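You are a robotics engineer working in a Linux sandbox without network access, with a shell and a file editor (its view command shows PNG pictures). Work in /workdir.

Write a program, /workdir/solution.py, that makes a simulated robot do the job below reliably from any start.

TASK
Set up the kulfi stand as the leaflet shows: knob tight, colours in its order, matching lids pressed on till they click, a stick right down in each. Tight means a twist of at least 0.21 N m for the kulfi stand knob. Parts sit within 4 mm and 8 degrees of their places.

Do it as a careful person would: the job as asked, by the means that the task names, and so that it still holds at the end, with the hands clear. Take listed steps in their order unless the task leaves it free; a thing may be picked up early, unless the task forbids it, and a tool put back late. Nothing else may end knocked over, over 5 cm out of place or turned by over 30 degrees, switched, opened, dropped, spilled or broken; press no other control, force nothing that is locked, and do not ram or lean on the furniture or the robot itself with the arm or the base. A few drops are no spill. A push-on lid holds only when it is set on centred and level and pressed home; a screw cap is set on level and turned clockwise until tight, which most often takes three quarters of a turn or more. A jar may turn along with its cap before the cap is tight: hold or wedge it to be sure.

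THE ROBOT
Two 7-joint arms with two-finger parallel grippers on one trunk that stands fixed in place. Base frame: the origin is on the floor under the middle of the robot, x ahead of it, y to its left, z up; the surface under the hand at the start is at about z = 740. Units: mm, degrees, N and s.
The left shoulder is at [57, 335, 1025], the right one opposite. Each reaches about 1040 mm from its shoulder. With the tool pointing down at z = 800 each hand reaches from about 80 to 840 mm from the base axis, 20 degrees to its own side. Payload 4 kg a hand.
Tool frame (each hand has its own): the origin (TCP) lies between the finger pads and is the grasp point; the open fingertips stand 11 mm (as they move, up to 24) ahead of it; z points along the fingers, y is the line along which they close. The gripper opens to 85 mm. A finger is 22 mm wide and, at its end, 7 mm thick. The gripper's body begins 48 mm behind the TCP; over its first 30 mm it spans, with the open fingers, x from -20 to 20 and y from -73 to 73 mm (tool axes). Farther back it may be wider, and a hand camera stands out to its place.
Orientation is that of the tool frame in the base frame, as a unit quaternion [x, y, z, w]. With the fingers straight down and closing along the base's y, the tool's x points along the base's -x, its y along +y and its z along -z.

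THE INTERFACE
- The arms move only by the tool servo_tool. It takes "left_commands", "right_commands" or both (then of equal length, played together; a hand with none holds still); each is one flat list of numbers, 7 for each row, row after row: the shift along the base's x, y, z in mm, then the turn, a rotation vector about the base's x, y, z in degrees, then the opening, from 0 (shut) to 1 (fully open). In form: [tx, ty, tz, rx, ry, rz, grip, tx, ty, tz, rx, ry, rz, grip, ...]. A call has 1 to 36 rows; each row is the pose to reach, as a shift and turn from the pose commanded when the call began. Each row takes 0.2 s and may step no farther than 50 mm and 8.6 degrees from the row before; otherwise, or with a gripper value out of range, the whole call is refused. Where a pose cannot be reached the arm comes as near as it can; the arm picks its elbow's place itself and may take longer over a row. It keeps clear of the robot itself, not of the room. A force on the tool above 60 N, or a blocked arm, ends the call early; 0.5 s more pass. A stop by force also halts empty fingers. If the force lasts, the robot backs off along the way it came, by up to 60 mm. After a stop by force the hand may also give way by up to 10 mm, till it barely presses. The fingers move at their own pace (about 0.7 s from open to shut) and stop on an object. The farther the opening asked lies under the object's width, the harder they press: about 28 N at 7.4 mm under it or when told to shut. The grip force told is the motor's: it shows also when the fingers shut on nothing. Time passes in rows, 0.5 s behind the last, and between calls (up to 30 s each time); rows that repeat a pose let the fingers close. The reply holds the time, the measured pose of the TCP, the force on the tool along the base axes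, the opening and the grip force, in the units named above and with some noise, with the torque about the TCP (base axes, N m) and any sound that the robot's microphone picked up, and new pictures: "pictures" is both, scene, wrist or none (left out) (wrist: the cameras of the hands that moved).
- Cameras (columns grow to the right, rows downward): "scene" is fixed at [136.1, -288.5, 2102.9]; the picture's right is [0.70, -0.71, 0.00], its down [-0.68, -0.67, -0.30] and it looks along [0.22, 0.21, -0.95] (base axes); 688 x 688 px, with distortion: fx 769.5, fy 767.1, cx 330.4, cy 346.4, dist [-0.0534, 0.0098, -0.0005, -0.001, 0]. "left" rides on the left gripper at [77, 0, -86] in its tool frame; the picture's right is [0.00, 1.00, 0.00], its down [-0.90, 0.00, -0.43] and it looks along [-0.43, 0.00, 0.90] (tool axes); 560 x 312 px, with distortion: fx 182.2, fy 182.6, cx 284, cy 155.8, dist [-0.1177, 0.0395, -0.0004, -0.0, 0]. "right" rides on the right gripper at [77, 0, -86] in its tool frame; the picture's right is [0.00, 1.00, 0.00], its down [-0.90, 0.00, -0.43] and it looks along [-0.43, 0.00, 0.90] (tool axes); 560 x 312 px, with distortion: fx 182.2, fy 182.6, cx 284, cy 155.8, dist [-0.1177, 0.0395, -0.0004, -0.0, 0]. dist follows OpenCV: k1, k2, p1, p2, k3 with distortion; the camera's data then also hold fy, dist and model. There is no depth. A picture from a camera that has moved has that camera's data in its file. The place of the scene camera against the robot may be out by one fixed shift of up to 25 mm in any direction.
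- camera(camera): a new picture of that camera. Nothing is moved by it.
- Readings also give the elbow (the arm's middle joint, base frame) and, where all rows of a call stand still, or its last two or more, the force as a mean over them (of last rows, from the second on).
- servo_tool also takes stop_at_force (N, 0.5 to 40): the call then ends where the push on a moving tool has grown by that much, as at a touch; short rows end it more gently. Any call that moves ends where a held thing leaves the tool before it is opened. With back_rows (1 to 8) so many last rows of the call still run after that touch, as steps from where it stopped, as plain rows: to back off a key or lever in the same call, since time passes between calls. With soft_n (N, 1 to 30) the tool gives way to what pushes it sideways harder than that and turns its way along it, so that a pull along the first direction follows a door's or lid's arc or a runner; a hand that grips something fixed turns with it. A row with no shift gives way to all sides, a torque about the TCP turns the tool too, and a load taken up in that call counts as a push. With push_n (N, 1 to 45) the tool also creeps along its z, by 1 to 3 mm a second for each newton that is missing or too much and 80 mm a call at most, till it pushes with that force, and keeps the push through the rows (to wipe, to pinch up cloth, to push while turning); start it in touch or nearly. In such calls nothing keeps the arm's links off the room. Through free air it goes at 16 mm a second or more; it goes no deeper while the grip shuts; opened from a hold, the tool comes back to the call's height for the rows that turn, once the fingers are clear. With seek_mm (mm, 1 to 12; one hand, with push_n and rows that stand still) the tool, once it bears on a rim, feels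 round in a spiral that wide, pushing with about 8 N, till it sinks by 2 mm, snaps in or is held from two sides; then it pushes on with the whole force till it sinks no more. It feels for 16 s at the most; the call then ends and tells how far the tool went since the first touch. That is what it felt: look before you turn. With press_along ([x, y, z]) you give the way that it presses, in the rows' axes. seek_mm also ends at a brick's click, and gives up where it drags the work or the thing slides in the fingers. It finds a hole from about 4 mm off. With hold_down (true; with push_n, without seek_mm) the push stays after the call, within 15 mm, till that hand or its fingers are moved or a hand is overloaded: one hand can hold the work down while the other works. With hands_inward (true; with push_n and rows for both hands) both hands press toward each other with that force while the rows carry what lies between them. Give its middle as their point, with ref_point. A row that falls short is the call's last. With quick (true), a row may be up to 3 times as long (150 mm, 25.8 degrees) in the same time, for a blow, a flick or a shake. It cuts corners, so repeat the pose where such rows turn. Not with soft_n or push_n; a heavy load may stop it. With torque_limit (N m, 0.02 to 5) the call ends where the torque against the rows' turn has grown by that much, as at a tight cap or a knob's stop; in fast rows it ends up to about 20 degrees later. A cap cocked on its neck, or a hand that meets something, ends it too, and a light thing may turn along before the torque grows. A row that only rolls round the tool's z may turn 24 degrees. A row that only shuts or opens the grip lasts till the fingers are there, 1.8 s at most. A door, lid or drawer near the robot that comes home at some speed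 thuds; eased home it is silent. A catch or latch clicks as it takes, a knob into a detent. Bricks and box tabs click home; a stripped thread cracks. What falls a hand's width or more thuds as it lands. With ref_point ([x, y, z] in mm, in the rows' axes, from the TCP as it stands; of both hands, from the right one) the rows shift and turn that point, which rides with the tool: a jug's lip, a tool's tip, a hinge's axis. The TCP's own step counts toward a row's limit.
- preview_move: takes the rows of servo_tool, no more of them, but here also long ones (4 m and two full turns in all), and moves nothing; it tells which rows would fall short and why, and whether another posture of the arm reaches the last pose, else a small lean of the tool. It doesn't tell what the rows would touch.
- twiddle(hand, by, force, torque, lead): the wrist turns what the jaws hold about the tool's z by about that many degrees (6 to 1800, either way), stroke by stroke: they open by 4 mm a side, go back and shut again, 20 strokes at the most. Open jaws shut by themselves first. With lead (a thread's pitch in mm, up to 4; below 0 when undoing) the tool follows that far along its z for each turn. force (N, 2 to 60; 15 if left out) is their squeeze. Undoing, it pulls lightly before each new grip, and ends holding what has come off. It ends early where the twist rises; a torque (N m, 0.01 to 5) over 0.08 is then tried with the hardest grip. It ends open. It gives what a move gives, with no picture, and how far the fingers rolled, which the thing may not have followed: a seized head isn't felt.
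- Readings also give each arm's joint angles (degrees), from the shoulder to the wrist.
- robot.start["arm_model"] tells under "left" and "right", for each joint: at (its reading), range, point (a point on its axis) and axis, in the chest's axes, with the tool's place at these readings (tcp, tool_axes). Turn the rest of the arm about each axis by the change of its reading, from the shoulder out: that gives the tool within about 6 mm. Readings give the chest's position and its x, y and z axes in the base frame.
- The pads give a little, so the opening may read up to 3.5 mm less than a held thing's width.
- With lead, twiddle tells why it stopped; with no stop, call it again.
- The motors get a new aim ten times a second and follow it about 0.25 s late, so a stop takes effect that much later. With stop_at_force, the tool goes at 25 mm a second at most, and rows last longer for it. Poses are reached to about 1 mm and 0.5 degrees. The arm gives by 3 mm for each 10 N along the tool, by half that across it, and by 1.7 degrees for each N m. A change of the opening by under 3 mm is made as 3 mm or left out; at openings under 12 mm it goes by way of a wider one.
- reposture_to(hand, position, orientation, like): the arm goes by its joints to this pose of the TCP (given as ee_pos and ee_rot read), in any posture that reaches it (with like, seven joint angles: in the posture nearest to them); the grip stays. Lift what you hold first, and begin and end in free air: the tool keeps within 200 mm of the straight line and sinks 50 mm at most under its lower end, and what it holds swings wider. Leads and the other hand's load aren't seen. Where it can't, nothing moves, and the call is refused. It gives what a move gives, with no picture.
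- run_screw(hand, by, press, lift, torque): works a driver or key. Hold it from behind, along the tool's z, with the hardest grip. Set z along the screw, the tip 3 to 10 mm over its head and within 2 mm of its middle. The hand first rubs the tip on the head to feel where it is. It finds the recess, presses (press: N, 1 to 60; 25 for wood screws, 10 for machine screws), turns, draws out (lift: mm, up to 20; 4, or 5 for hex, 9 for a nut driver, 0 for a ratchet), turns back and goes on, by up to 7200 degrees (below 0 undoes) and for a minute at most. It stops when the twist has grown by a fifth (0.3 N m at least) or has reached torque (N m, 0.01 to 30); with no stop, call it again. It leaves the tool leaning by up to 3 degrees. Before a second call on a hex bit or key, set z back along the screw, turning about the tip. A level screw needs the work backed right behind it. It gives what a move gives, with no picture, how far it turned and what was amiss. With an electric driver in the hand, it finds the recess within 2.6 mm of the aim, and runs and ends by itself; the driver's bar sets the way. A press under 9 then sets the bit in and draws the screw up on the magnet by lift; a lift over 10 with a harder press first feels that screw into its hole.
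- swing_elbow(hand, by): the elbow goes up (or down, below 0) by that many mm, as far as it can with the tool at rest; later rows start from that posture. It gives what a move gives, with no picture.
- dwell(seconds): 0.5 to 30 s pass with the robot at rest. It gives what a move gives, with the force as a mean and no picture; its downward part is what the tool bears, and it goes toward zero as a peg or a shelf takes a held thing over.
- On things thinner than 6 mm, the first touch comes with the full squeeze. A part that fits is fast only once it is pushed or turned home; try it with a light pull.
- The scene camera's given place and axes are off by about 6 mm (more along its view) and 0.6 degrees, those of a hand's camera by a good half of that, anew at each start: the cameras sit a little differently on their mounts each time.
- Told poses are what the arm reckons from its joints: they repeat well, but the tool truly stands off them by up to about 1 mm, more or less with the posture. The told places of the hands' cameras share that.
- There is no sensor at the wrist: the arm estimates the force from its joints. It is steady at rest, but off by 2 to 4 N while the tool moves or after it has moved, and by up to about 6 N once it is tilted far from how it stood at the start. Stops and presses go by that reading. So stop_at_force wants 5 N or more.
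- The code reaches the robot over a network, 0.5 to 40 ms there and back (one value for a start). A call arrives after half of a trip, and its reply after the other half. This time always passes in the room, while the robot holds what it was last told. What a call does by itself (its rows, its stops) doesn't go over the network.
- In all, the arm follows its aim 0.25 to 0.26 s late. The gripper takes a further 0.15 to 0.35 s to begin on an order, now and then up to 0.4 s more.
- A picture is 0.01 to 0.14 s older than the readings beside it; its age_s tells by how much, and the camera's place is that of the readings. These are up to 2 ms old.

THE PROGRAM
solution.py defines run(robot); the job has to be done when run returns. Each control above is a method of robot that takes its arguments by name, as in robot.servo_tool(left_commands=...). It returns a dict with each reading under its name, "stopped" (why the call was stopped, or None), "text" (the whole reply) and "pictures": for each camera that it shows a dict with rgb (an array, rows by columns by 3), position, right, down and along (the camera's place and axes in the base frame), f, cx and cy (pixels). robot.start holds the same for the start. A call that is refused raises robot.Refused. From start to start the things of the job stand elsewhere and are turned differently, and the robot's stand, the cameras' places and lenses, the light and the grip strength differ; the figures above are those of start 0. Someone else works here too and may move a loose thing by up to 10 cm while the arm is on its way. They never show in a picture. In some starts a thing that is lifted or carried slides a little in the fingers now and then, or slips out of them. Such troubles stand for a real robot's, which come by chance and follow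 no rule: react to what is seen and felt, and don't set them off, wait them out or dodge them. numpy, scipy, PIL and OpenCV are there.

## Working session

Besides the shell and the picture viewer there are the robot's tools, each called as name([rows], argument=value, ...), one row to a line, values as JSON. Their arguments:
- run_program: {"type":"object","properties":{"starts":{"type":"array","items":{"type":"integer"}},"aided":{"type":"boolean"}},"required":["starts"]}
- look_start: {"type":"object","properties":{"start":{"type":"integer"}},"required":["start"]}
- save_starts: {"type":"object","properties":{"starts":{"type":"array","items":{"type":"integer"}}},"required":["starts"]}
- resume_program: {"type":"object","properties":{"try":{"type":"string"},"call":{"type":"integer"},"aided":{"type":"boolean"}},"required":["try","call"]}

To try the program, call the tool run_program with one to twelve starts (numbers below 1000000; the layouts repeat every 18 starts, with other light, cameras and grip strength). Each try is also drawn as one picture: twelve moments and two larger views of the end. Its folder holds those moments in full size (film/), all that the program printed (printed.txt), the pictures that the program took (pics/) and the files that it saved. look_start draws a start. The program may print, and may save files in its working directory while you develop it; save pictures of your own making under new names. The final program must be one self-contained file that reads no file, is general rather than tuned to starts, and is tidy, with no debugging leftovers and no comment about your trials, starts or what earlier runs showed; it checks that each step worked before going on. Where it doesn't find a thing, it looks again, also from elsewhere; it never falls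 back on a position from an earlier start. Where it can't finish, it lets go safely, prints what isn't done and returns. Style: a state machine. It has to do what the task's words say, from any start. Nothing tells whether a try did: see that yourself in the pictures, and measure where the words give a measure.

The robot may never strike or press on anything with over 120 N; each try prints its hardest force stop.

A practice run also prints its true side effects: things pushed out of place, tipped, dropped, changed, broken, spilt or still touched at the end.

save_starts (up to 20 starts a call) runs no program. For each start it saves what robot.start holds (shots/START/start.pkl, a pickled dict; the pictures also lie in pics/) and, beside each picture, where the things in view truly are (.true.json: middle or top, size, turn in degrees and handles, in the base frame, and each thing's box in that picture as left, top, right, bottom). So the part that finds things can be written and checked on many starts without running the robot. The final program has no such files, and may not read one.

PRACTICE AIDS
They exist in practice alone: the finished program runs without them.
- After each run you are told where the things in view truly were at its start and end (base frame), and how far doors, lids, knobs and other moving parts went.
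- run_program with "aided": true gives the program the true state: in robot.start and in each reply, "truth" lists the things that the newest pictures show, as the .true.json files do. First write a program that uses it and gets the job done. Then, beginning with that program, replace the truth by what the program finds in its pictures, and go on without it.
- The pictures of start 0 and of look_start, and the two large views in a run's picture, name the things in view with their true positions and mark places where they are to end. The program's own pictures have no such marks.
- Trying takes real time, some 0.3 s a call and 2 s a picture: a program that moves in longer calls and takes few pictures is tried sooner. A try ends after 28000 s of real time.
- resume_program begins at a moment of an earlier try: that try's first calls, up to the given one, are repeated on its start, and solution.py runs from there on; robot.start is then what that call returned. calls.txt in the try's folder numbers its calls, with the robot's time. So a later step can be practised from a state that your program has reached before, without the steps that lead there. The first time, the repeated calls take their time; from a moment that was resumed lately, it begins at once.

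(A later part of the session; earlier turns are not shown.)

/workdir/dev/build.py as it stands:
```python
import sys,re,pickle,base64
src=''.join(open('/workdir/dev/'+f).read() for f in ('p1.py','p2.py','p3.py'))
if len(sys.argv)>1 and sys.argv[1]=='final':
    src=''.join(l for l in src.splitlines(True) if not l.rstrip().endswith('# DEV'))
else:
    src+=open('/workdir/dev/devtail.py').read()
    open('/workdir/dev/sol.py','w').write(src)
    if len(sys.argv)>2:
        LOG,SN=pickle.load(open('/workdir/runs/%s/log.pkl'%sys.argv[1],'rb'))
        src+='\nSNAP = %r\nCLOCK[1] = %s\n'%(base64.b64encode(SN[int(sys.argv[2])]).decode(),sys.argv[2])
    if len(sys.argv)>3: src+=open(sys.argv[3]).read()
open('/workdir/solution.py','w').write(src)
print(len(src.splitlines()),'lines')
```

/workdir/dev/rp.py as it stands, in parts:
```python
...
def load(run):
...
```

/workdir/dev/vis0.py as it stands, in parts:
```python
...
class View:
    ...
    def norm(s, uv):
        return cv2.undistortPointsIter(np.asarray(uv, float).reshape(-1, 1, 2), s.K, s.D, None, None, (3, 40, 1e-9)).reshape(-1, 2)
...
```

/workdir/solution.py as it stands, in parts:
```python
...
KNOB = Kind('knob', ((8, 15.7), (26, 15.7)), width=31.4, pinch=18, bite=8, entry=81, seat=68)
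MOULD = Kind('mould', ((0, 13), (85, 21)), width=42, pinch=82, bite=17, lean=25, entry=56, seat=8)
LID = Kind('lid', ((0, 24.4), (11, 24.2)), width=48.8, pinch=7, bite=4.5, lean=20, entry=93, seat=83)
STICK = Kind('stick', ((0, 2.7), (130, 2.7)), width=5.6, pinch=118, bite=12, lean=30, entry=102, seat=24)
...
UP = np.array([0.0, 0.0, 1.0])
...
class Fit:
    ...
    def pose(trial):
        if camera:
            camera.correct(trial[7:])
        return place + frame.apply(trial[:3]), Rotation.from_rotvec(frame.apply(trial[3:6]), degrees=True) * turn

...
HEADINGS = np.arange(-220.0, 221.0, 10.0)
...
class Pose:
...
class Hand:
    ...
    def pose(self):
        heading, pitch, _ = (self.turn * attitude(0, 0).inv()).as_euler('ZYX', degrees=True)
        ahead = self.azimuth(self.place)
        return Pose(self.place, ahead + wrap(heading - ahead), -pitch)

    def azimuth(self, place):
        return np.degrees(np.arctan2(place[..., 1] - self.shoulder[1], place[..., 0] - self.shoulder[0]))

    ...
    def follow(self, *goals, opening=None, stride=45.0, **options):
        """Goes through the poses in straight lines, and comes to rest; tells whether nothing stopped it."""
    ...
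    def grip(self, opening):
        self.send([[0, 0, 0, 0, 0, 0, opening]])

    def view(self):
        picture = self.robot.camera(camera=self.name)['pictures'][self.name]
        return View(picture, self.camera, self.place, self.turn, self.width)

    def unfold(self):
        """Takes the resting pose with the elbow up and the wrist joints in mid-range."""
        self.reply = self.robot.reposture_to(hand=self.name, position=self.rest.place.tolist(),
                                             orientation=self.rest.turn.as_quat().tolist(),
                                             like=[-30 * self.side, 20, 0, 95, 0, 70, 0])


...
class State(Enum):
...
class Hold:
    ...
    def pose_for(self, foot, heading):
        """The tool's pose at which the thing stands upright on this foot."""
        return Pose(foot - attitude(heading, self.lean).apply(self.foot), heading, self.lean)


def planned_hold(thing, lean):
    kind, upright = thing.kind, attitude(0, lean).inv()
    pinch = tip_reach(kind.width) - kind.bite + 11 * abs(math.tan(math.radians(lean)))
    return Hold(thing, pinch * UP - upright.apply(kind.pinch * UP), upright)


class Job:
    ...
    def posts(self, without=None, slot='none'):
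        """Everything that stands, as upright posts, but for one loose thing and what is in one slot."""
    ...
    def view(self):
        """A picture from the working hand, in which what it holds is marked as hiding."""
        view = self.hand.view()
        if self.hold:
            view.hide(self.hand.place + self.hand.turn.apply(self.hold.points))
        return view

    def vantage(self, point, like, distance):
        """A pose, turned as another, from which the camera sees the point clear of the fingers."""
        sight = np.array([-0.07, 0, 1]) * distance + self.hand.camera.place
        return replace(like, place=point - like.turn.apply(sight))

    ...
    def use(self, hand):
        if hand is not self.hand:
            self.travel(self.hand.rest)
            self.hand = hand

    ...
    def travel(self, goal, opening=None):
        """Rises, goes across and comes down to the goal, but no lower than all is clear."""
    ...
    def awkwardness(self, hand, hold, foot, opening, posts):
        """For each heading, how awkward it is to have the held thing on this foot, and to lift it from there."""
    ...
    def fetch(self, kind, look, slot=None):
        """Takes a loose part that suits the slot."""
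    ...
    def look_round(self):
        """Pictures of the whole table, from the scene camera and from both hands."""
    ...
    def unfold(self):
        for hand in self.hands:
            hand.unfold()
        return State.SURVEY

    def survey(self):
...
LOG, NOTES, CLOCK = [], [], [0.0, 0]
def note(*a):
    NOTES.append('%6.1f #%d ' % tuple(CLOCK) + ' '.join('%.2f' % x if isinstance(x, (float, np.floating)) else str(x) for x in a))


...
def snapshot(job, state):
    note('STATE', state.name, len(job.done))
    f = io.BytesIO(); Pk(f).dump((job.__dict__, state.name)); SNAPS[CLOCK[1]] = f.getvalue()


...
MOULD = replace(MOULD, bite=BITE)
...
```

```bash
cd /workdir/dev; sed -n 330,640p p3.py
```

```text
        goal = hold.pose_for(thing.foot, heading)
        if np.linalg.norm((goal.place - hand.place)[:2]) > 2.5:
            hand.follow(goal.at_least(hand.place[2]))
        left = hand.feel_down(goal, slack=1.5)
        note('grasp', 'left', left, 'err', hand.place - goal.place)  # DEV
        if left < 2.5 and np.linalg.norm(goal.place - hand.place) < 5:
            hand.grip(0)
            note('shut', hand.width, hand.reading('gripper_force'), hand.place - goal.place)  # DEV
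            if abs(hand.width - thing.kind.width) < 3.5:
                back = hand.turn.inv()
                self.hold = Hold(thing, back.apply(thing.foot - hand.place) * (1, 0, 1), back * yawed(thing.yaw))
                self.loose.remove(thing)
                self.measure_hold(dry=True)  # DEV
                return True
            hand.grip(opening)
        hand.follow(hand.pose.raised(thing.kind.bite + 22))
        return False

    def check_hold(self):
        if self.hold and abs(self.hand.width - self.hold.thing.kind.width) > 3.5:
            name, self.hold = self.hold.thing.kind.name, None
            raise Trouble(f'the {name} slipped out of the fingers')

    def measure_hold(self, dry=False):
        """Looks how the thing sits in the fingers now; gives a view in which it is marked as hiding."""
        hand, hold, view = self.hand, self.hold, self.hand.view()
        kind = hold.thing.kind
        turn = hand.turn * hold.turn
        pinch = hand.place + hand.turn.apply(hold.foot) + turn.apply(kind.pinch * UP)
        fit = fit_outline([view], hull_points(kind.profile) - kind.pinch * UP, hold.thing.look, pinch, turn,
                          shift=(1.5, 0.3, 1.5), tilt=(0.4, 1.5, 0), frame=hand.turn)
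        note('hold', kind.name, 'dry' if dry else '', 'sup', fit.support, 'g', fit.growth, 'shift', hand.turn.inv().apply(fit.place - pinch), 'tilt', hand.turn.inv().apply((fit.turn * turn.inv()).as_rotvec(degrees=True)), 'w', hand.width)  # DEV
        if fit.support > 0.5 and not dry and kind in (PLATE, MOULD, LID):
            foot = fit.place - fit.turn.apply(kind.pinch * UP)
            if kind is PLATE:
                yaw = pattern_yaw([view], foot, ((foot[2] + kind.height, HOLE_RADIUS),))
                note('held yaw change', wrap(yaw - fit.turn.as_euler('ZYX', degrees=True)[0], 60))  # DEV
                fit.turn = yawed(yaw - fit.turn.as_euler('ZYX', degrees=True)[0]) * fit.turn
            self.hold = Hold(hold.thing, hand.turn.inv().apply(foot - hand.place), hand.turn.inv() * fit.turn)
        view.hide(hand.place + hand.turn.apply(self.hold.points))
        return view

    def bring_over(self, slot, support):
        """Carries the held part to the stand, and looks for what it is set on; gives its foot and heading."""
        kind = self.hold.thing.kind
        for distance in (200, 200, 300, 200):
            heading, seat = self.easiest_heading(slot), self.seat(kind, slot)
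            self.travel(self.vantage(seat * (1, 1, 0) + (TABLE + kind.entry) * UP, self.hold.pose_for(seat, heading), distance))
            view = self.measure_hold() if kind is not STICK else self.view()
            foot = self.locate_built(support, slot, view) if support else None
            if foot is not None:
                return foot + (kind.seat - support.seat) * UP, heading
            if self.locate_stand(view) < 10 and not support:
                return self.seat(kind, slot), heading
        raise Trouble(f'the place for the {kind.name} is not in sight')

    def set_down(self, foot, heading):
        """Lowers the held part till it touches; gives how far its foot stays over the given one."""
        hand, kind = self.hand, self.hold.thing.kind
        goal = self.hold.pose_for(foot, heading)
        self.travel(goal)
        hand.follow(goal.raised(TABLE + kind.entry + 8 - foot[2]))
        if np.linalg.norm((hand.place - goal.place)[:2]) > 4:
            raise Trouble(f'the place for the {kind.name} is out of reach')
        note('poise err', (hand.place - goal.place)[:2]); self.measure_hold(dry=True)  # DEV
        left = hand.feel_down(goal.raised(-8), slack=10.5) - 8
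        note('set down', kind.name, 'left', left, 'err', (hand.place - goal.place)[:2], 'F', hand.reading('ft_force'), hand.reply['stopped'] is not None)  # DEV
        self.check_hold()
        return left

    def let_go(self):
        """Opens the fingers and lifts them off the part."""
        hand, kind = self.hand, self.hold.thing.kind
        hand.grip(max(kind.width + 9, 24))
        self.hold = None
        hand.follow(hand.pose.raised(kind.bite + 45))

    def put_back(self):
        """Sets what the hand holds down where it was taken from."""
        thing, heading = self.hold.thing, self.hand.pose.heading
        self.loose.append(thing)
        costs = self.awkwardness(self.hand, self.hold, thing.foot, thing.kind.width + 9, self.posts(without=thing))
        goal = self.hold.pose_for(thing.foot, HEADINGS[(costs + np.abs(HEADINGS - heading) / 200).argmin()])
        self.travel(goal)
        self.hand.feel_down(goal.raised(-15), slack=18)
        self.let_go()

    # The states

    def look_round(self):
        """Pictures of the whole table, from the scene camera and from both hands."""
        self.travel(self.hand.rest)
        scene = View(self.robot.camera(camera='scene')['pictures']['scene'], self.scene_camera)
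        seen = find_discs([scene], grid(np.array([550, 100, TABLE]), 300, 450, 5))
        ahead = (self.stand.foot if self.stand else seen.get(STAND, (560,)))[0] - 140
        views = []
        for hand in self.hands:
            self.use(hand)
            for aside in (330, 60):
                self.travel(Pose(np.array([ahead, aside * hand.side, 1080]), 0, 20))
                views.append(self.view())
            if hand not in self.stand_for:
                self.calibrate(views[-1])
        return scene, seen, views

    def calibrate(self, view):
        """Corrects the working hand's camera on the bare stand, seen from four sides."""
        hand = self.hand
        foot = self.stand.foot if self.stand else find_discs([view], grid(np.array([550, 0, TABLE]), 250, 250, 5)).get(STAND)
        if foot is None:
            raise Trouble('the stand is not in sight')
        views = [view]
        for swing, back in ((-95 * hand.side, 30), (0, 70), (95 * hand.side, 30)):
            heading = hand.azimuth(foot) + swing
            self.travel(Pose(foot + 175 * UP - back * bearing(heading), heading))
            views.append(self.view())
        fit = fit_outline(views, hull_points(STAND.profile), 'light', foot, shift=(20, 20, 1), reach=8, camera=hand.camera)
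        note('calibrate', hand.name, fit.support, fit.growth, fit.place, hand.camera.correction)  # DEV
        if fit.support < 0.8:
            self.stand = None
            hand.camera.correct(np.zeros(6))
            raise Trouble('the stand did not keep its place')
        foot = fit.place * (1, 1, 0) + TABLE * UP
        self.stand = Thing(STAND, 'light', foot, pattern_yaw(views, foot, ((TABLE + 10, 15.5), (TABLE + 10, 18))))
        self.stand_for[hand] = replace(self.stand)

    def unfold(self):
        for hand in self.hands:
            hand.unfold()
        return State.SURVEY

    def survey(self):
        scene, seen, views = self.look_round()
        if not self.order:
            orders = Counter(filter(None, map(read_leaflet, views + [scene])))
            note('leaflet', orders)  # DEV
            if not orders:
                raise Trouble('the leaflet is not legible')
            self.order = orders.most_common(1)[0][0]
        measured = find_discs(views, grid(self.stand.foot + (0, 100, 0), 300, 450, 5))
        if len(seen) == len(measured) == 2 and not self.done:
            align(scene, *([fit_outline(pictures, hull_points(kind.profile), 'light', feet[kind]).place for kind in (STAND, PLATE)]
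                           for pictures, feet in (([scene], seen), (views, measured))))
        self.take_stock(views + [scene] * bool(self.scene_camera.correction.any()))

    def set_plate(self):
        self.fetch(PLATE, 'light')
        hand, known = self.hand, self.stand_for[self.hand]
        pose = self.hold.pose_for(self.seat(PLATE), hand.pose.heading)
        aside = bearing(pose.heading + 90)
        aside *= np.sign(aside @ (hand.place - self.stand.foot))
        self.travel(self.vantage(self.stand.foot + 180 * aside, pose, 250))
        self.locate_stand(self.measure_hold())
        if np.linalg.norm(self.stand.foot - known.foot) < 4:
            self.stand = replace(known)
        held_yaw = (attitude(pose.heading, self.hold.lean) * self.hold.turn).as_euler('ZYX', degrees=True)[0]
        if abs(self.set_down(self.seat(PLATE), pose.heading + wrap(self.stand.yaw - held_yaw, 60))) > 3:
            raise Trouble('the plate did not go down on the post')
        self.let_go()
        self.done.add((PLATE, None))
        self.locate_stand(self.view())

    def set_knob(self):
        self.fetch(KNOB, 'dark')
        foot, heading = self.bring_over(None, None)
        if abs(self.set_down(foot + (THREAD_START - KNOB.seat) * UP, heading)) > 3:
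            raise Trouble('the knob did not go on the stud')
        self.screw_tight()
        self.let_go()
        self.done.add((KNOB, None))
        self.locate_stand(self.view())

    def screw_tight(self):
        """Turns the knob clockwise, stroke by stroke. It is pressed meanwhile, so that the stand stays put."""
        hand, push, opening = self.hand, 10 * GIVE, KNOB.width + 10
        ahead = hand.azimuth(hand.place)
        for _ in range(24):
            hand.send([[0, 0, 0, 0, 0, 0, 0], [0, 0, -push, 0, 0, 0, 0]])
            before, twists = hand.twist, []
            turns = np.arange(12, max(hand.pose.heading - ahead + 135, 13), 12)
            stopped = hand.send([[0, 0, -THREAD_PITCH * turn / 360, 0, 0, -turn, 0] for turn in turns],
                                torque_limit=0.35)['stopped']
            note('stroke', hand.pose.heading - ahead, hand.place, 'F', hand.reading('ft_force'), 'M', before, hand.twist, 'w', hand.width, bool(stopped))  # DEV
            if stopped:
                hand.send([[0, 0, -push, 0, 0, 0, 0]])
            if stopped or hand.twist - before > TIGHT:
                for _ in range(3):
                    hand.send([[0, 0, 0, 0, 0, -turn, 0] for turn in (2, 4, 4)])
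                    twists.append(hand.twist)
            hand.grip(opening)
            if twists: note('nudges', twists, 'open', hand.twist)  # DEV
            if twists and np.mean(twists[1:]) - hand.twist > TIGHT:
                hand.send([[0, 0, push, 0, 0, 0, opening]])
                return
            back = ahead + 130 - hand.pose.heading
            hand.send([[0, 0, push, 0, 0, turn, opening] for turn in np.linspace(0, back, 2 + int(back / 23))])
        raise Trouble('the knob does not come tight')

    def open_slots(self, kind):
        return [slot for slot in SLOTS if (kind, slot) not in self.done]

    def farthest_slot(self, kind):
        shoulder = self.hands[0].shoulder
        return max(self.open_slots(kind), key=lambda slot: np.linalg.norm(self.seat(kind, slot) - shoulder))

    def set_mould(self):
        slot = self.open_slots(MOULD)[0]
        self.fetch(MOULD, self.order[slot], slot)
        if abs(self.set_down(*self.bring_over(slot, None))) > 4:
            raise Trouble('the mould did not go down in its hole')
        self.let_go()
        if self.locate_built(MOULD, slot, self.view()) is None:
            raise Trouble('the mould is not in its hole')
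        self.done.add((MOULD, slot))

    def set_lid(self):
        slot = self.farthest_slot(LID)
        self.fetch(LID, self.order[slot], slot)
        hand = self.hand
        if not -2 < self.set_down(*self.bring_over(slot, MOULD)) < 5:
            raise Trouble('the lid did not go over its mould')
        clicked = hand.press(20)
        note('press', clicked, hand.place, hand.width, hand.reply.get('heard'))  # DEV
        self.let_go()
        foot = self.locate_built(LID, slot, self.view())
        if foot is None:
            raise Trouble('the lid is not on its mould')
        if not (clicked or self.press_home(foot)):
            raise Trouble('the lid did not click')
        self.done.add((LID, slot))

    def press_home(self, foot):
        """Presses a lid with the fingertips, on both sides of its collar; tells whether it clicked."""
        hand = self.hand
        top = Pose(foot + (LID.height + tip_reach(26)) * UP, hand.pose.heading)
        hand.follow(top.raised(14), opening=26)
        hand.feel_down(top.raised(-6), slack=10)
        clicked = 'snap' in str(hand.reply.get('heard')) or hand.press(24) or hand.press(36)
        note('press home', clicked, hand.place - top.place)  # DEV
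        hand.follow(top.raised(40))
        return clicked

    def measure_tip(self):
        """Holds the stick against the bare table, and looks where its tip is."""
        hand, hold = self.hand, self.hold
        sight = hand.turn.apply(hold.foot - hand.camera.place)
        midway = (hold.thing.foot + self.stand.foot) / 2 * (1, 1, 0) + (OVER_ALL + 50) * UP
        spots = grid(midway, 160, 160, 20)
        rays = spots[:, None] + np.linspace(0, 160, 9)[:, None] * sight / -sight[2]
        pose = hold.pose_for(spots, hand.pose.heading)
        costs = (np.linalg.norm(spots - midway, axis=1) / 10 - np.minimum(clearance(rays, self.posts()), 35)
                 + 2 * hand.strain(pose.place, pose.turn.apply(UP)))
        self.travel(replace(pose, place=pose.place[costs.argmin()]))
        view, axis = hand.view(), hold.turn.apply(UP)
        pinch = hold.foot + STICK.pinch * axis
        pixel = find_tip(view, *(hand.place + hand.turn.apply([pinch, hold.foot])))
        if pixel is None:
            note('tip', 'NOT SEEN')  # DEV
            return
        level = (hand.place + hand.turn.apply(hold.foot))[2]
        tip = view.onto_level(pixel, level)[0] - STICK.radius * bearing(hand.pose.heading)
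        tip = hand.turn.inv().apply(tip - hand.place)
        note('tip', tip - hold.foot, 'world', hand.place + hand.turn.apply(tip), 'hand', hand.place)  # DEV
        self.hold = Hold(hold.thing, tip, Rotation.align_vectors([pinch - tip], [axis])[0] * hold.turn)

    def set_stick(self):
        slot = self.farthest_slot(STICK)
        self.fetch(STICK, 'wood', slot)
        hand = self.hand
        self.measure_tip()
        foot, heading = self.bring_over(slot, LID)
        self.travel(self.hold.pose_for(foot, heading))
        lid = self.locate_built(LID, slot, self.view())
        foot = foot if lid is None else lid + (STICK.seat - LID.seat) * UP
        left = self.set_down(foot, heading)
        if left > 60:
            hand.send([[0, 0, 0, 0, 0, 0, 0]] * 3, push_n=8, seek_mm=4, press_along=[0, 0, -1])
            note('seek', hand.place, hand.reply['text'][-400:])  # DEV
            goal = self.hold.pose_for(foot, heading)
            left = hand.feel_down(replace(hand.pose, place=hand.place * (1, 1, 0) + (goal.place[2] - 8) * UP), slack=10.5) - 8
            note('after seek', left)  # DEV
        if abs(left) > 4:
            raise Trouble('the stick did not go right down')
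        hand.press(8)
        self.let_go()
        self.view()  # DEV
        self.done.add((STICK, slot))

    def inspect(self):
        return State.DONE

    def recover(self):
        if self.hold:
            self.put_back()
        return State.SURVEY

    def finish(self):
        try:
            if self.hold:
                self.put_back()
            self.travel(self.hand.rest)
        except (Trouble, self.robot.Refused) as trouble:
            print(f'clearing the hands: {trouble}')
        missing = [kind.name if slot is None else f'{kind.name} {slot + 1}' for kind, slot in STEPS if (kind, slot) not in self.done]
        print('not done: ' + ', '.join(missing) if missing else 'the kulfi stand is set up')


def run(robot):
    Job(robot).run()
```

```bash
cd /workdir/dev; cat ev.py rp.py lg.py mont.py; cat x1.py; ls /workdir/runs | tail -40; ls /workdir/shots | head -50
```

```text
from rp import *
import io,importlib
import sol as S
from sol import *
def job_at(SN,i):
    k=max([c for c in SN if c<=i and c>20] or [min(c for c in SN if c>20)])
    class Up(pickle.Unpickler):
        def persistent_load(s,k): return None if k=='robot' else getattr(S,k[6:]) if k.startswith('class ') else S.KINDS[k]
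    return Up(io.BytesIO(SN[k])).load()[0]
def mkview(LOG,SN,pics,state,i,cams=None):
    h=LOG[i][1]['camera']; p=dict(LOG[i][2]['pictures'][h]); p['rgb']=cv2.imread(pics[i])[...,::-1]
    d=job_at(SN,i)
    if h=='scene': return View(p,d['scene_camera'])
    cam=[x for x in d['hands'] if x.name==h][0].camera; s=state[i]
    return View(p,cam,np.array(s[h+'_ee_pos']),R.from_quat(s[h+'_ee_rot']),s[h+'_gripper_width'])
import pickle,glob,json,sys,os,numpy as np,cv2
from scipy.spatial.transform import Rotation as R
def load(run):
    LOG,SN=pickle.load(open('/workdir/runs/%s/log.pkl'%run,'rb'))
    files=sorted(glob.glob('/workdir/runs/%s/pics/*.png'%run),key=lambda f:int(os.path.basename(f).split('_')[0]))
    files=[f for f in files if not os.path.basename(f).startswith('000_')]
    pics={};k=0;last=LOG[0][2];state={}
    for i,(n,kw,r) in enumerate(LOG):
        if isinstance(r,str): continue
        if 'left_ee_pos' in r: last=r
        if n=='camera':
            assert files[k].endswith(kw['camera']+'.png'),(files[k],kw)
            pics[i]=files[k];k+=1;state[i]=last
    return LOG,SN,pics,state
if __name__=='__main__':
    LOG,SN,pics,state=load(sys.argv[1])
    print(' '.join(pics[int(i)] for i in sys.argv[2:]))
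import pickle,sys,numpy as np
np.set_printoptions(precision=2,suppress=True,linewidth=200)
LOG,SN=pickle.load(open('/workdir/runs/%s/log.pkl'%sys.argv[1],'rb'))
for i in range(int(sys.argv[2]),int(sys.argv[3])+1):
    n,kw,r=LOG[i]
    if isinstance(r,str): print(i,n,r); continue
    hands=[h for h in('left','right') if h+'_commands' in kw or kw.get('hand')==h]
    print('#',i,n,{k:v for k,v in kw.items() if 'commands' not in k},'t',r.get('time'))
    for h in hands:
        if h+'_commands' in kw and len(sys.argv)>4: print(np.array(kw[h+'_commands']).reshape(-1,7))
        print('   ',h,r[h+'_ee_pos'],'w',r[h+'_gripper_width'],'f',r[h+'_gripper_force'],'F',r[h+'_ft_force'],r['stopped'],r.get('heard'))
import sys,cv2,numpy as np
def mont(ims,out,cols=3,scale=1.0):
    ims=[cv2.resize(i,None,fx=scale,fy=scale,interpolation=cv2.INTER_CUBIC) for i in ims]
    H=max(i.shape[0] for i in ims);W=max(i.shape[1] for i in ims)
    rows=(len(ims)+cols-1)//cols
    o=np.zeros((rows*H,cols*W,3),np.uint8)
    for k,i in enumerate(ims):
        o[k//cols*H:k//cols*H+i.shape[0],k%cols*W:k%cols*W+i.shape[1]]=i
    cv2.imwrite(out,o)
if __name__=='__main__':
    mont([cv2.imread(f) for f in sys.argv[4:]],sys.argv[1],int(sys.argv[2]),float(sys.argv[3]))

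BITE = 31
MOULD = replace(MOULD, bite=BITE)


def truth_things(job):
    r = job.robot.camera(camera='scene')
    out = []
    for t in r['truth']:
        k = {'filled kulfi mould': MOULD, 'holed kulfi plate': PLATE, 'kulfi stand knob': KNOB, 'kulfi stick': STICK}.get(t['name'])
        if 'lid' in t['name']: k = LID
        if t['name'] == 'kulfi stand': job.stand = Thing(STAND, 'light', np.array([*t['centre'][:2], TABLE]))
        if k:
            th = Thing(k, 'pink', np.array([*t['centre'][:2], t['foot_top_z'][0]])); th.tilt = t['tilt']; out.append(th)
            if t['tilt'] > 5: note('TILTED', t)
    return out


def probe(job):
    job.unfold()
    job.loose = truth_things(job)
    tried = Counter()
    for k in range(12):
        ms = [t for t in job.loose if t.kind is MOULD and t.tilt < 5 and t.foot[2] > 735]
        if not ms: break
        th = ms[k % len(ms)]
        try:
            hand, hold, heading = job.plan([th], 0)
            job.use(hand)
            job.travel(hold.pose_for(th.foot, heading).raised(BITE + 12), 60)
            if not job.grasp(hold, heading): note('MISS'); continue
            job.travel(job.hold.pose_for(job.stand.foot + 140 * UP, heading))
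            hand.view()
            job.put_back()
            note('LIFT', k, 'ok')
        except Trouble as e:
            note('LIFT', k, e, job.hand.place, 'from', th.foot)
            job.travel(job.hand.rest, 85)
            job.robot.dwell(seconds=3)
            job.loose = truth_things(job)
Job.run = probe
008_start6
009_start6
010_start0
010_start1
010_start2
010_start3
011_start10
011_start11
011_start12
011_start13
011_start14
011_start16
011_start17
011_start4
011_start5
011_start7
011_start8
011_start9
012_start18
012_start24
013_start18
014_start18
015_start18
015_start19
015_start20
015_start21
015_start22
015_start23
015_start24
015_start25
015_start26
015_start27
016_start19
016_start20
016_start23
016_start24
016_start25
016_start28
016_start29
016_start30
0
1
10
11
12
13
14
15
16
17
2
3
4
5
6
7
8
9
```

View /workdir/start0/pics/000_scene.png

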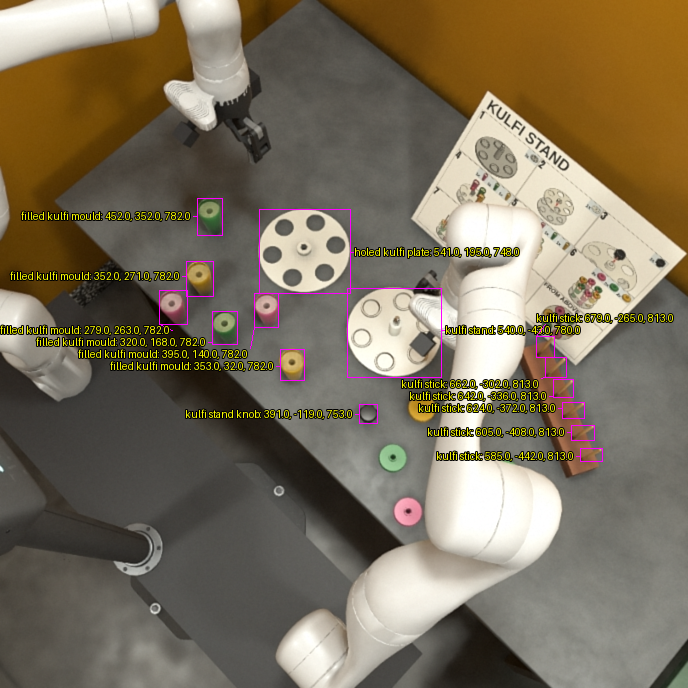

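```bash
cd /workdir; grep -n "STATE\|hold knob\|locate knob\|locate lid" runs/015_start18/notes.txt | head -40; cat shots/0/pics/*scene*.true.json | python -c "
import json,sys
d=json.load(sys.stdin)
for t in (d if isinstance(d,list) else d.get('things',d)): print(t)
" | cut -c1-330 | grep -v "mould'" | head -20
```

```text
1:   0.0 #0 STATE UNFOLD 0
2:  15.0 #2 STATE SURVEY 0
25:  51.8 #25 STATE PLATE 0
57:  81.8 #47 STATE KNOB 1
60:  83.7 #49 locate knob dark 8 match 0.92 sup 0.63 g -0.32 moved [0.49 1.84 0.  ] at [ 390.77 -118.16  740.  ]
62:  85.1 #51 locate knob dark 8 match 0.98 sup 0.62 g -0.65 moved [ 0.26 -0.44  0.  ] at [ 391.03 -118.6   740.  ]
66:  89.2 #54 hold knob dry sup 0.66 g -0.76 shift [-1.83 -0.3   1.54] tilt [-0.02  0.33  0.  ] w 30.40
69:  92.6 #56 hold knob  sup 0.63 g -0.81 shift [-1.9  -0.32  1.66] tilt [-0.03  0.24 -0.  ] w 30.40
74:  95.2 #59 hold knob dry sup 0.55 g -0.58 shift [-1.17 -0.22  1.38] tilt [-0.02 -0.19  0.  ] w 30.40
89: 211.2 #103 STATE MOULDS 2
108: 231.2 #117 STATE MOULDS 3
127: 252.6 #131 STATE MOULDS 4
146: 272.1 #145 STATE MOULDS 5
165: 293.1 #159 STATE MOULDS 6
184: 312.8 #173 STATE MOULDS 7
203: 332.9 #187 STATE LIDS 8
206: 335.9 #189 locate lid pink 8 match 0.92 sup 0.98 g 0.01 moved [1.16 4.55 0.  ] at [ 315.44 -284.45  740.  ]
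208: 337.5 #191 locate lid pink 8 match 0.99 sup 0.99 g 0.40 moved [-0.8  -0.38  0.  ] at [ 314.64 -284.83  740.  ]
225: 356.4 #205 STATE LIDS 9
228: 359.4 #207 locate lid yellow 8 match 0.93 sup 0.96 g -0.11 moved [-1.18  2.72  0.  ] at [ 466.11 -178.28  740.  ]
230: 361.0 #209 locate lid yellow 8 match 0.95 sup 0.94 g 0.36 moved [-0.51 -0.16  0.  ] at [ 465.6  -178.44  740.  ]
247: 377.0 #222 STATE LIDS 10
250: 383.8 #225 locate lid green 8 match 0.99 sup 0.82 g -0.47 moved [-1.87  1.05  0.  ] at [ 482.41 -363.95  740.  ]
252: 385.3 #227 locate lid green 8 match 1.00 sup 0.74 g -0.06 moved [0.23 0.37 0.  ] at [ 482.64 -363.58  740.  ]
269: 402.0 #240 STATE LIDS 11
272: 404.4 #242 locate lid green 8 match 1.00 sup 0.65 g -0.31 moved [0.58 1.53 0.  ] at [ 364.86 -204.47  740.  ]
274: 406.0 #244 locate lid green 8 match 0.96 sup 0.59 g -0.14 moved [-0.95 -0.11  0.  ] at [ 363.91 -204.59  740.  ]
275: 406.0 #244 locate lid green 120 match 0.96 sup 0.59 g -0.14 moved [-0.95 -0.11  0.  ] at [ 363.91 -204.59  740.  ]
292: 422.4 #257 STATE LIDS 12
295: 425.6 #259 locate lid yellow 8 match 0.99 sup 0.91 g -0.21 moved [-1.08  2.01  0.  ] at [ 342.2  -426.99  740.  ]
297: 427.1 #261 locate lid yellow 8 match 0.99 sup 0.99 g 0.23 moved [-0.12  0.28  0.  ] at [ 342.09 -426.71  740.  ]
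314: 445.6 #275 STATE LIDS 13
317: 448.4 #277 locate lid pink 8 match 0.97 sup 0.90 g -0.16 moved [-0.1   0.55  0.  ] at [ 434.18 -286.45  740.  ]
319: 449.9 #279 locate lid pink 8 match 1.00 sup 1.00 g 0.24 moved [-0.47  0.47  0.  ] at [ 433.71 -285.98  740.  ]
336: 466.8 #292 STATE STICKS 14
356: 493.1 #312 STATE STICKS 15
376: 518.8 #332 STATE STICKS 16
396: 544.1 #351 STATE STICKS 17
416: 569.6 #370 STATE STICKS 18
436: 595.4 #389 STATE STICKS 19
{'name': 'kulfi stand', 'centre': [540.0, -43.0, 780.0], 'size': [176.0, 176.0, 81.0], 'yaw': -93.0, 'tilt': 0, 'foot_top_z': [740.0, 821.0], 'box': [347, 288, 441, 377]}
{'name': 'holed kulfi plate', 'centre': [541.0, 195.0, 748.0], 'size': [177.0, 176.0, 16.0], 'yaw': -96.0, 'tilt': 0, 'foot_top_z': [740.0, 756.0], 'box': [259, 209, 350, 293]}
{'name': 'kulfi stick', 'centre': [679.0, -265.0, 813.0], 'size': [6.0, 5.0, 130.0], 'yaw': -118.0, 'tilt': 0, 'foot_top_z': [748.0, 878.0], 'box': [536, 336, 554, 357]}
{'name': 'kulfi stick', 'centre': [662.0, -302.0, 813.0], 'size': [6.0, 5.0, 130.0], 'yaw': -118.0, 'tilt': 1, 'foot_top_z': [748.0, 878.0], 'box': [545, 357, 566, 377]}
{'name': 'kulfi stick', 'centre': [642.0, -336.0, 813.0], 'size': [6.0, 5.0, 130.0], 'yaw': -118.0, 'tilt': 0, 'foot_top_z': [748.0, 878.0], 'box': [553, 379, 573, 397]}
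{'name': 'kulfi stick', 'centre': [624.0, -372.0, 813.0], 'size': [6.0, 5.0, 130.0], 'yaw': -118.0, 'tilt': 2, 'foot_top_z': [748.0, 878.0], 'box': [562, 402, 584, 418]}
{'name': 'kulfi stick', 'centre': [605.0, -408.0, 813.0], 'size': [6.0, 5.0, 130.0], 'yaw': -118.0, 'tilt': 1, 'foot_top_z': [748.0, 878.0], 'box': [571, 425, 594, 440]}
{'name': 'kulfi stick', 'centre': [585.0, -442.0, 813.0], 'size': [6.0, 5.0, 130.0], 'yaw': -118.0, 'tilt': 0, 'foot_top_z': [748.0, 878.0], 'box': [580, 448, 602, 461]}
{'name': 'kulfi stand knob', 'centre': [391.0, -119.0, 753.0], 'size': [33.0, 33.0, 26.0], 'yaw': -119.0, 'tilt': 0, 'foot_top_z': [740.0, 766.0], 'box': [359, 404, 377, 423]}
{'name': 'kulfi mould lid', 'centre': [343.0, -427.0, 749.0], 'size': [49.0, 49.0, 18.0], 'yaw': -40.0, 'tilt': 0, 'foot_top_z': [740.0, 758.0]}
```

```bash
cd /workdir/dev; cat > x2.py <<'EOF'

def probe(job):
    job.unfold(); job.survey()
    rng = np.random.default_rng(int(abs(job.stand.foot[0] * 10)))
    st = job.stand.foot
    plan0 = job.plan
    sites = []
    todo = [(KNOB, 'dark', -30, 90), (LID, 'pink', -20, 90), (LID, 'green', -20, 90), (LID, 'yellow', -20, 60), (LID, 'pink', 0, 0), (LID, 'green', 0, 0),
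            (STICK, 'wood', 0, 0), (STICK, 'wood', 0, 0), (STICK, 'wood', 0, 0), (MOULD, 'yellow', 0, 0), (MOULD, 'green', 0, 0)]
    for k, (kind, look, l0, l1) in enumerate(todo):
        def plan(things, slot):
            hand, hold, heading = plan0(things, slot)
            if l1: 
                hold = planned_hold(hold.thing, l0)
                c = job.awkwardness(hand, hold, hold.thing.foot, kind.width + 14, job.posts(without=hold.thing))
                heading = HEADINGS[(c + np.abs(HEADINGS - 90 * -hand.side) / 300).argmin()]
            return hand, hold, heading
        job.plan = plan
        try:
            job.fetch(kind, look, 0)
            hand = job.hand
            site = st + (rng.uniform(-90, 70), hand.side * rng.uniform(0, 330), 0)
            if l1: site[0] = max(site[0], 520); site[1] = hand.side * rng.uniform(100, 200)
            sites.append(site)
            if l1:
                job.travel(Pose(site + 190 * UP, -70.0 * hand.side, 20))
                hand.follow(Pose(site + 190 * UP, -70.0 * hand.side, l1))
            else:
                job.travel(job.hold.pose_for(site, hand.pose.heading))
            note('DROP', kind.name, look, hand.place, hand.pose.lean)
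            hand.grip(85); job.hold = None
            hand.follow(Pose(hand.place + 60 * UP, hand.pose.heading, 0))
        except Trouble as e:
            note('trouble', e); job.hold = None; job.hand.grip(85)
    job.hand.grip(85)
    note('SURVEYVIEWS'); snapshot(job, State.SURVEY)
    job.look_round()
    seen = []
    for n, kw, r in LOG[-30:]:
        if n == 'camera':
            for t in r.get('truth', []):
                if not any(t['name'] == u['name'] and np.linalg.norm(np.subtract(t['centre'], u['centre'])) < 4 for u in seen): seen.append(t)
    odd = [t for t in seen if (t['tilt'] > 6 or 'knob' in t['name']) and t['centre'][2] > 700]
    for t in odd: note('ODD', t['name'], t['centre'], t['tilt'], t['yaw'], t['foot_top_z'])
    for t in sorted(odd, key=lambda t: t['centre'][1])[:9]:
        c = np.array(t['centre'], float)
        job.use(job.hands[int(c[1] > 0)]); hand = job.hand
        note('CLOSE', t['name'], t['centre'], t['tilt'])
        az = hand.azimuth(c)
        for h, l in ((az - 80, 25), (az, 25), (az + 80, 25)):
            try:
                job.travel(job.vantage(c, Pose(c, h, l), 250)); hand.view()
            except Trouble as e: note('trouble', e)
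    # preview format
    r = job.robot.preview_move(**{job.hand.name + '_commands': [900, 0, -100, 0, 0, 0, 1]}); note('PREVIEW', {k: v for k, v in r.items() if k != 'pictures'})
    r = job.robot.preview_move(**{job.hand.name + '_commands': [0, 0, 20, 0, 0, 0, 1, 0, 0, 40, 0, 0, 30, 1]}); note('PREVIEW', {k: v for k, v in r.items() if k != 'pictures'})
Job.run = probe
EOF
python build.py && cat x2.py >> /workdir/solution.py
```

```text
1342 lines
```

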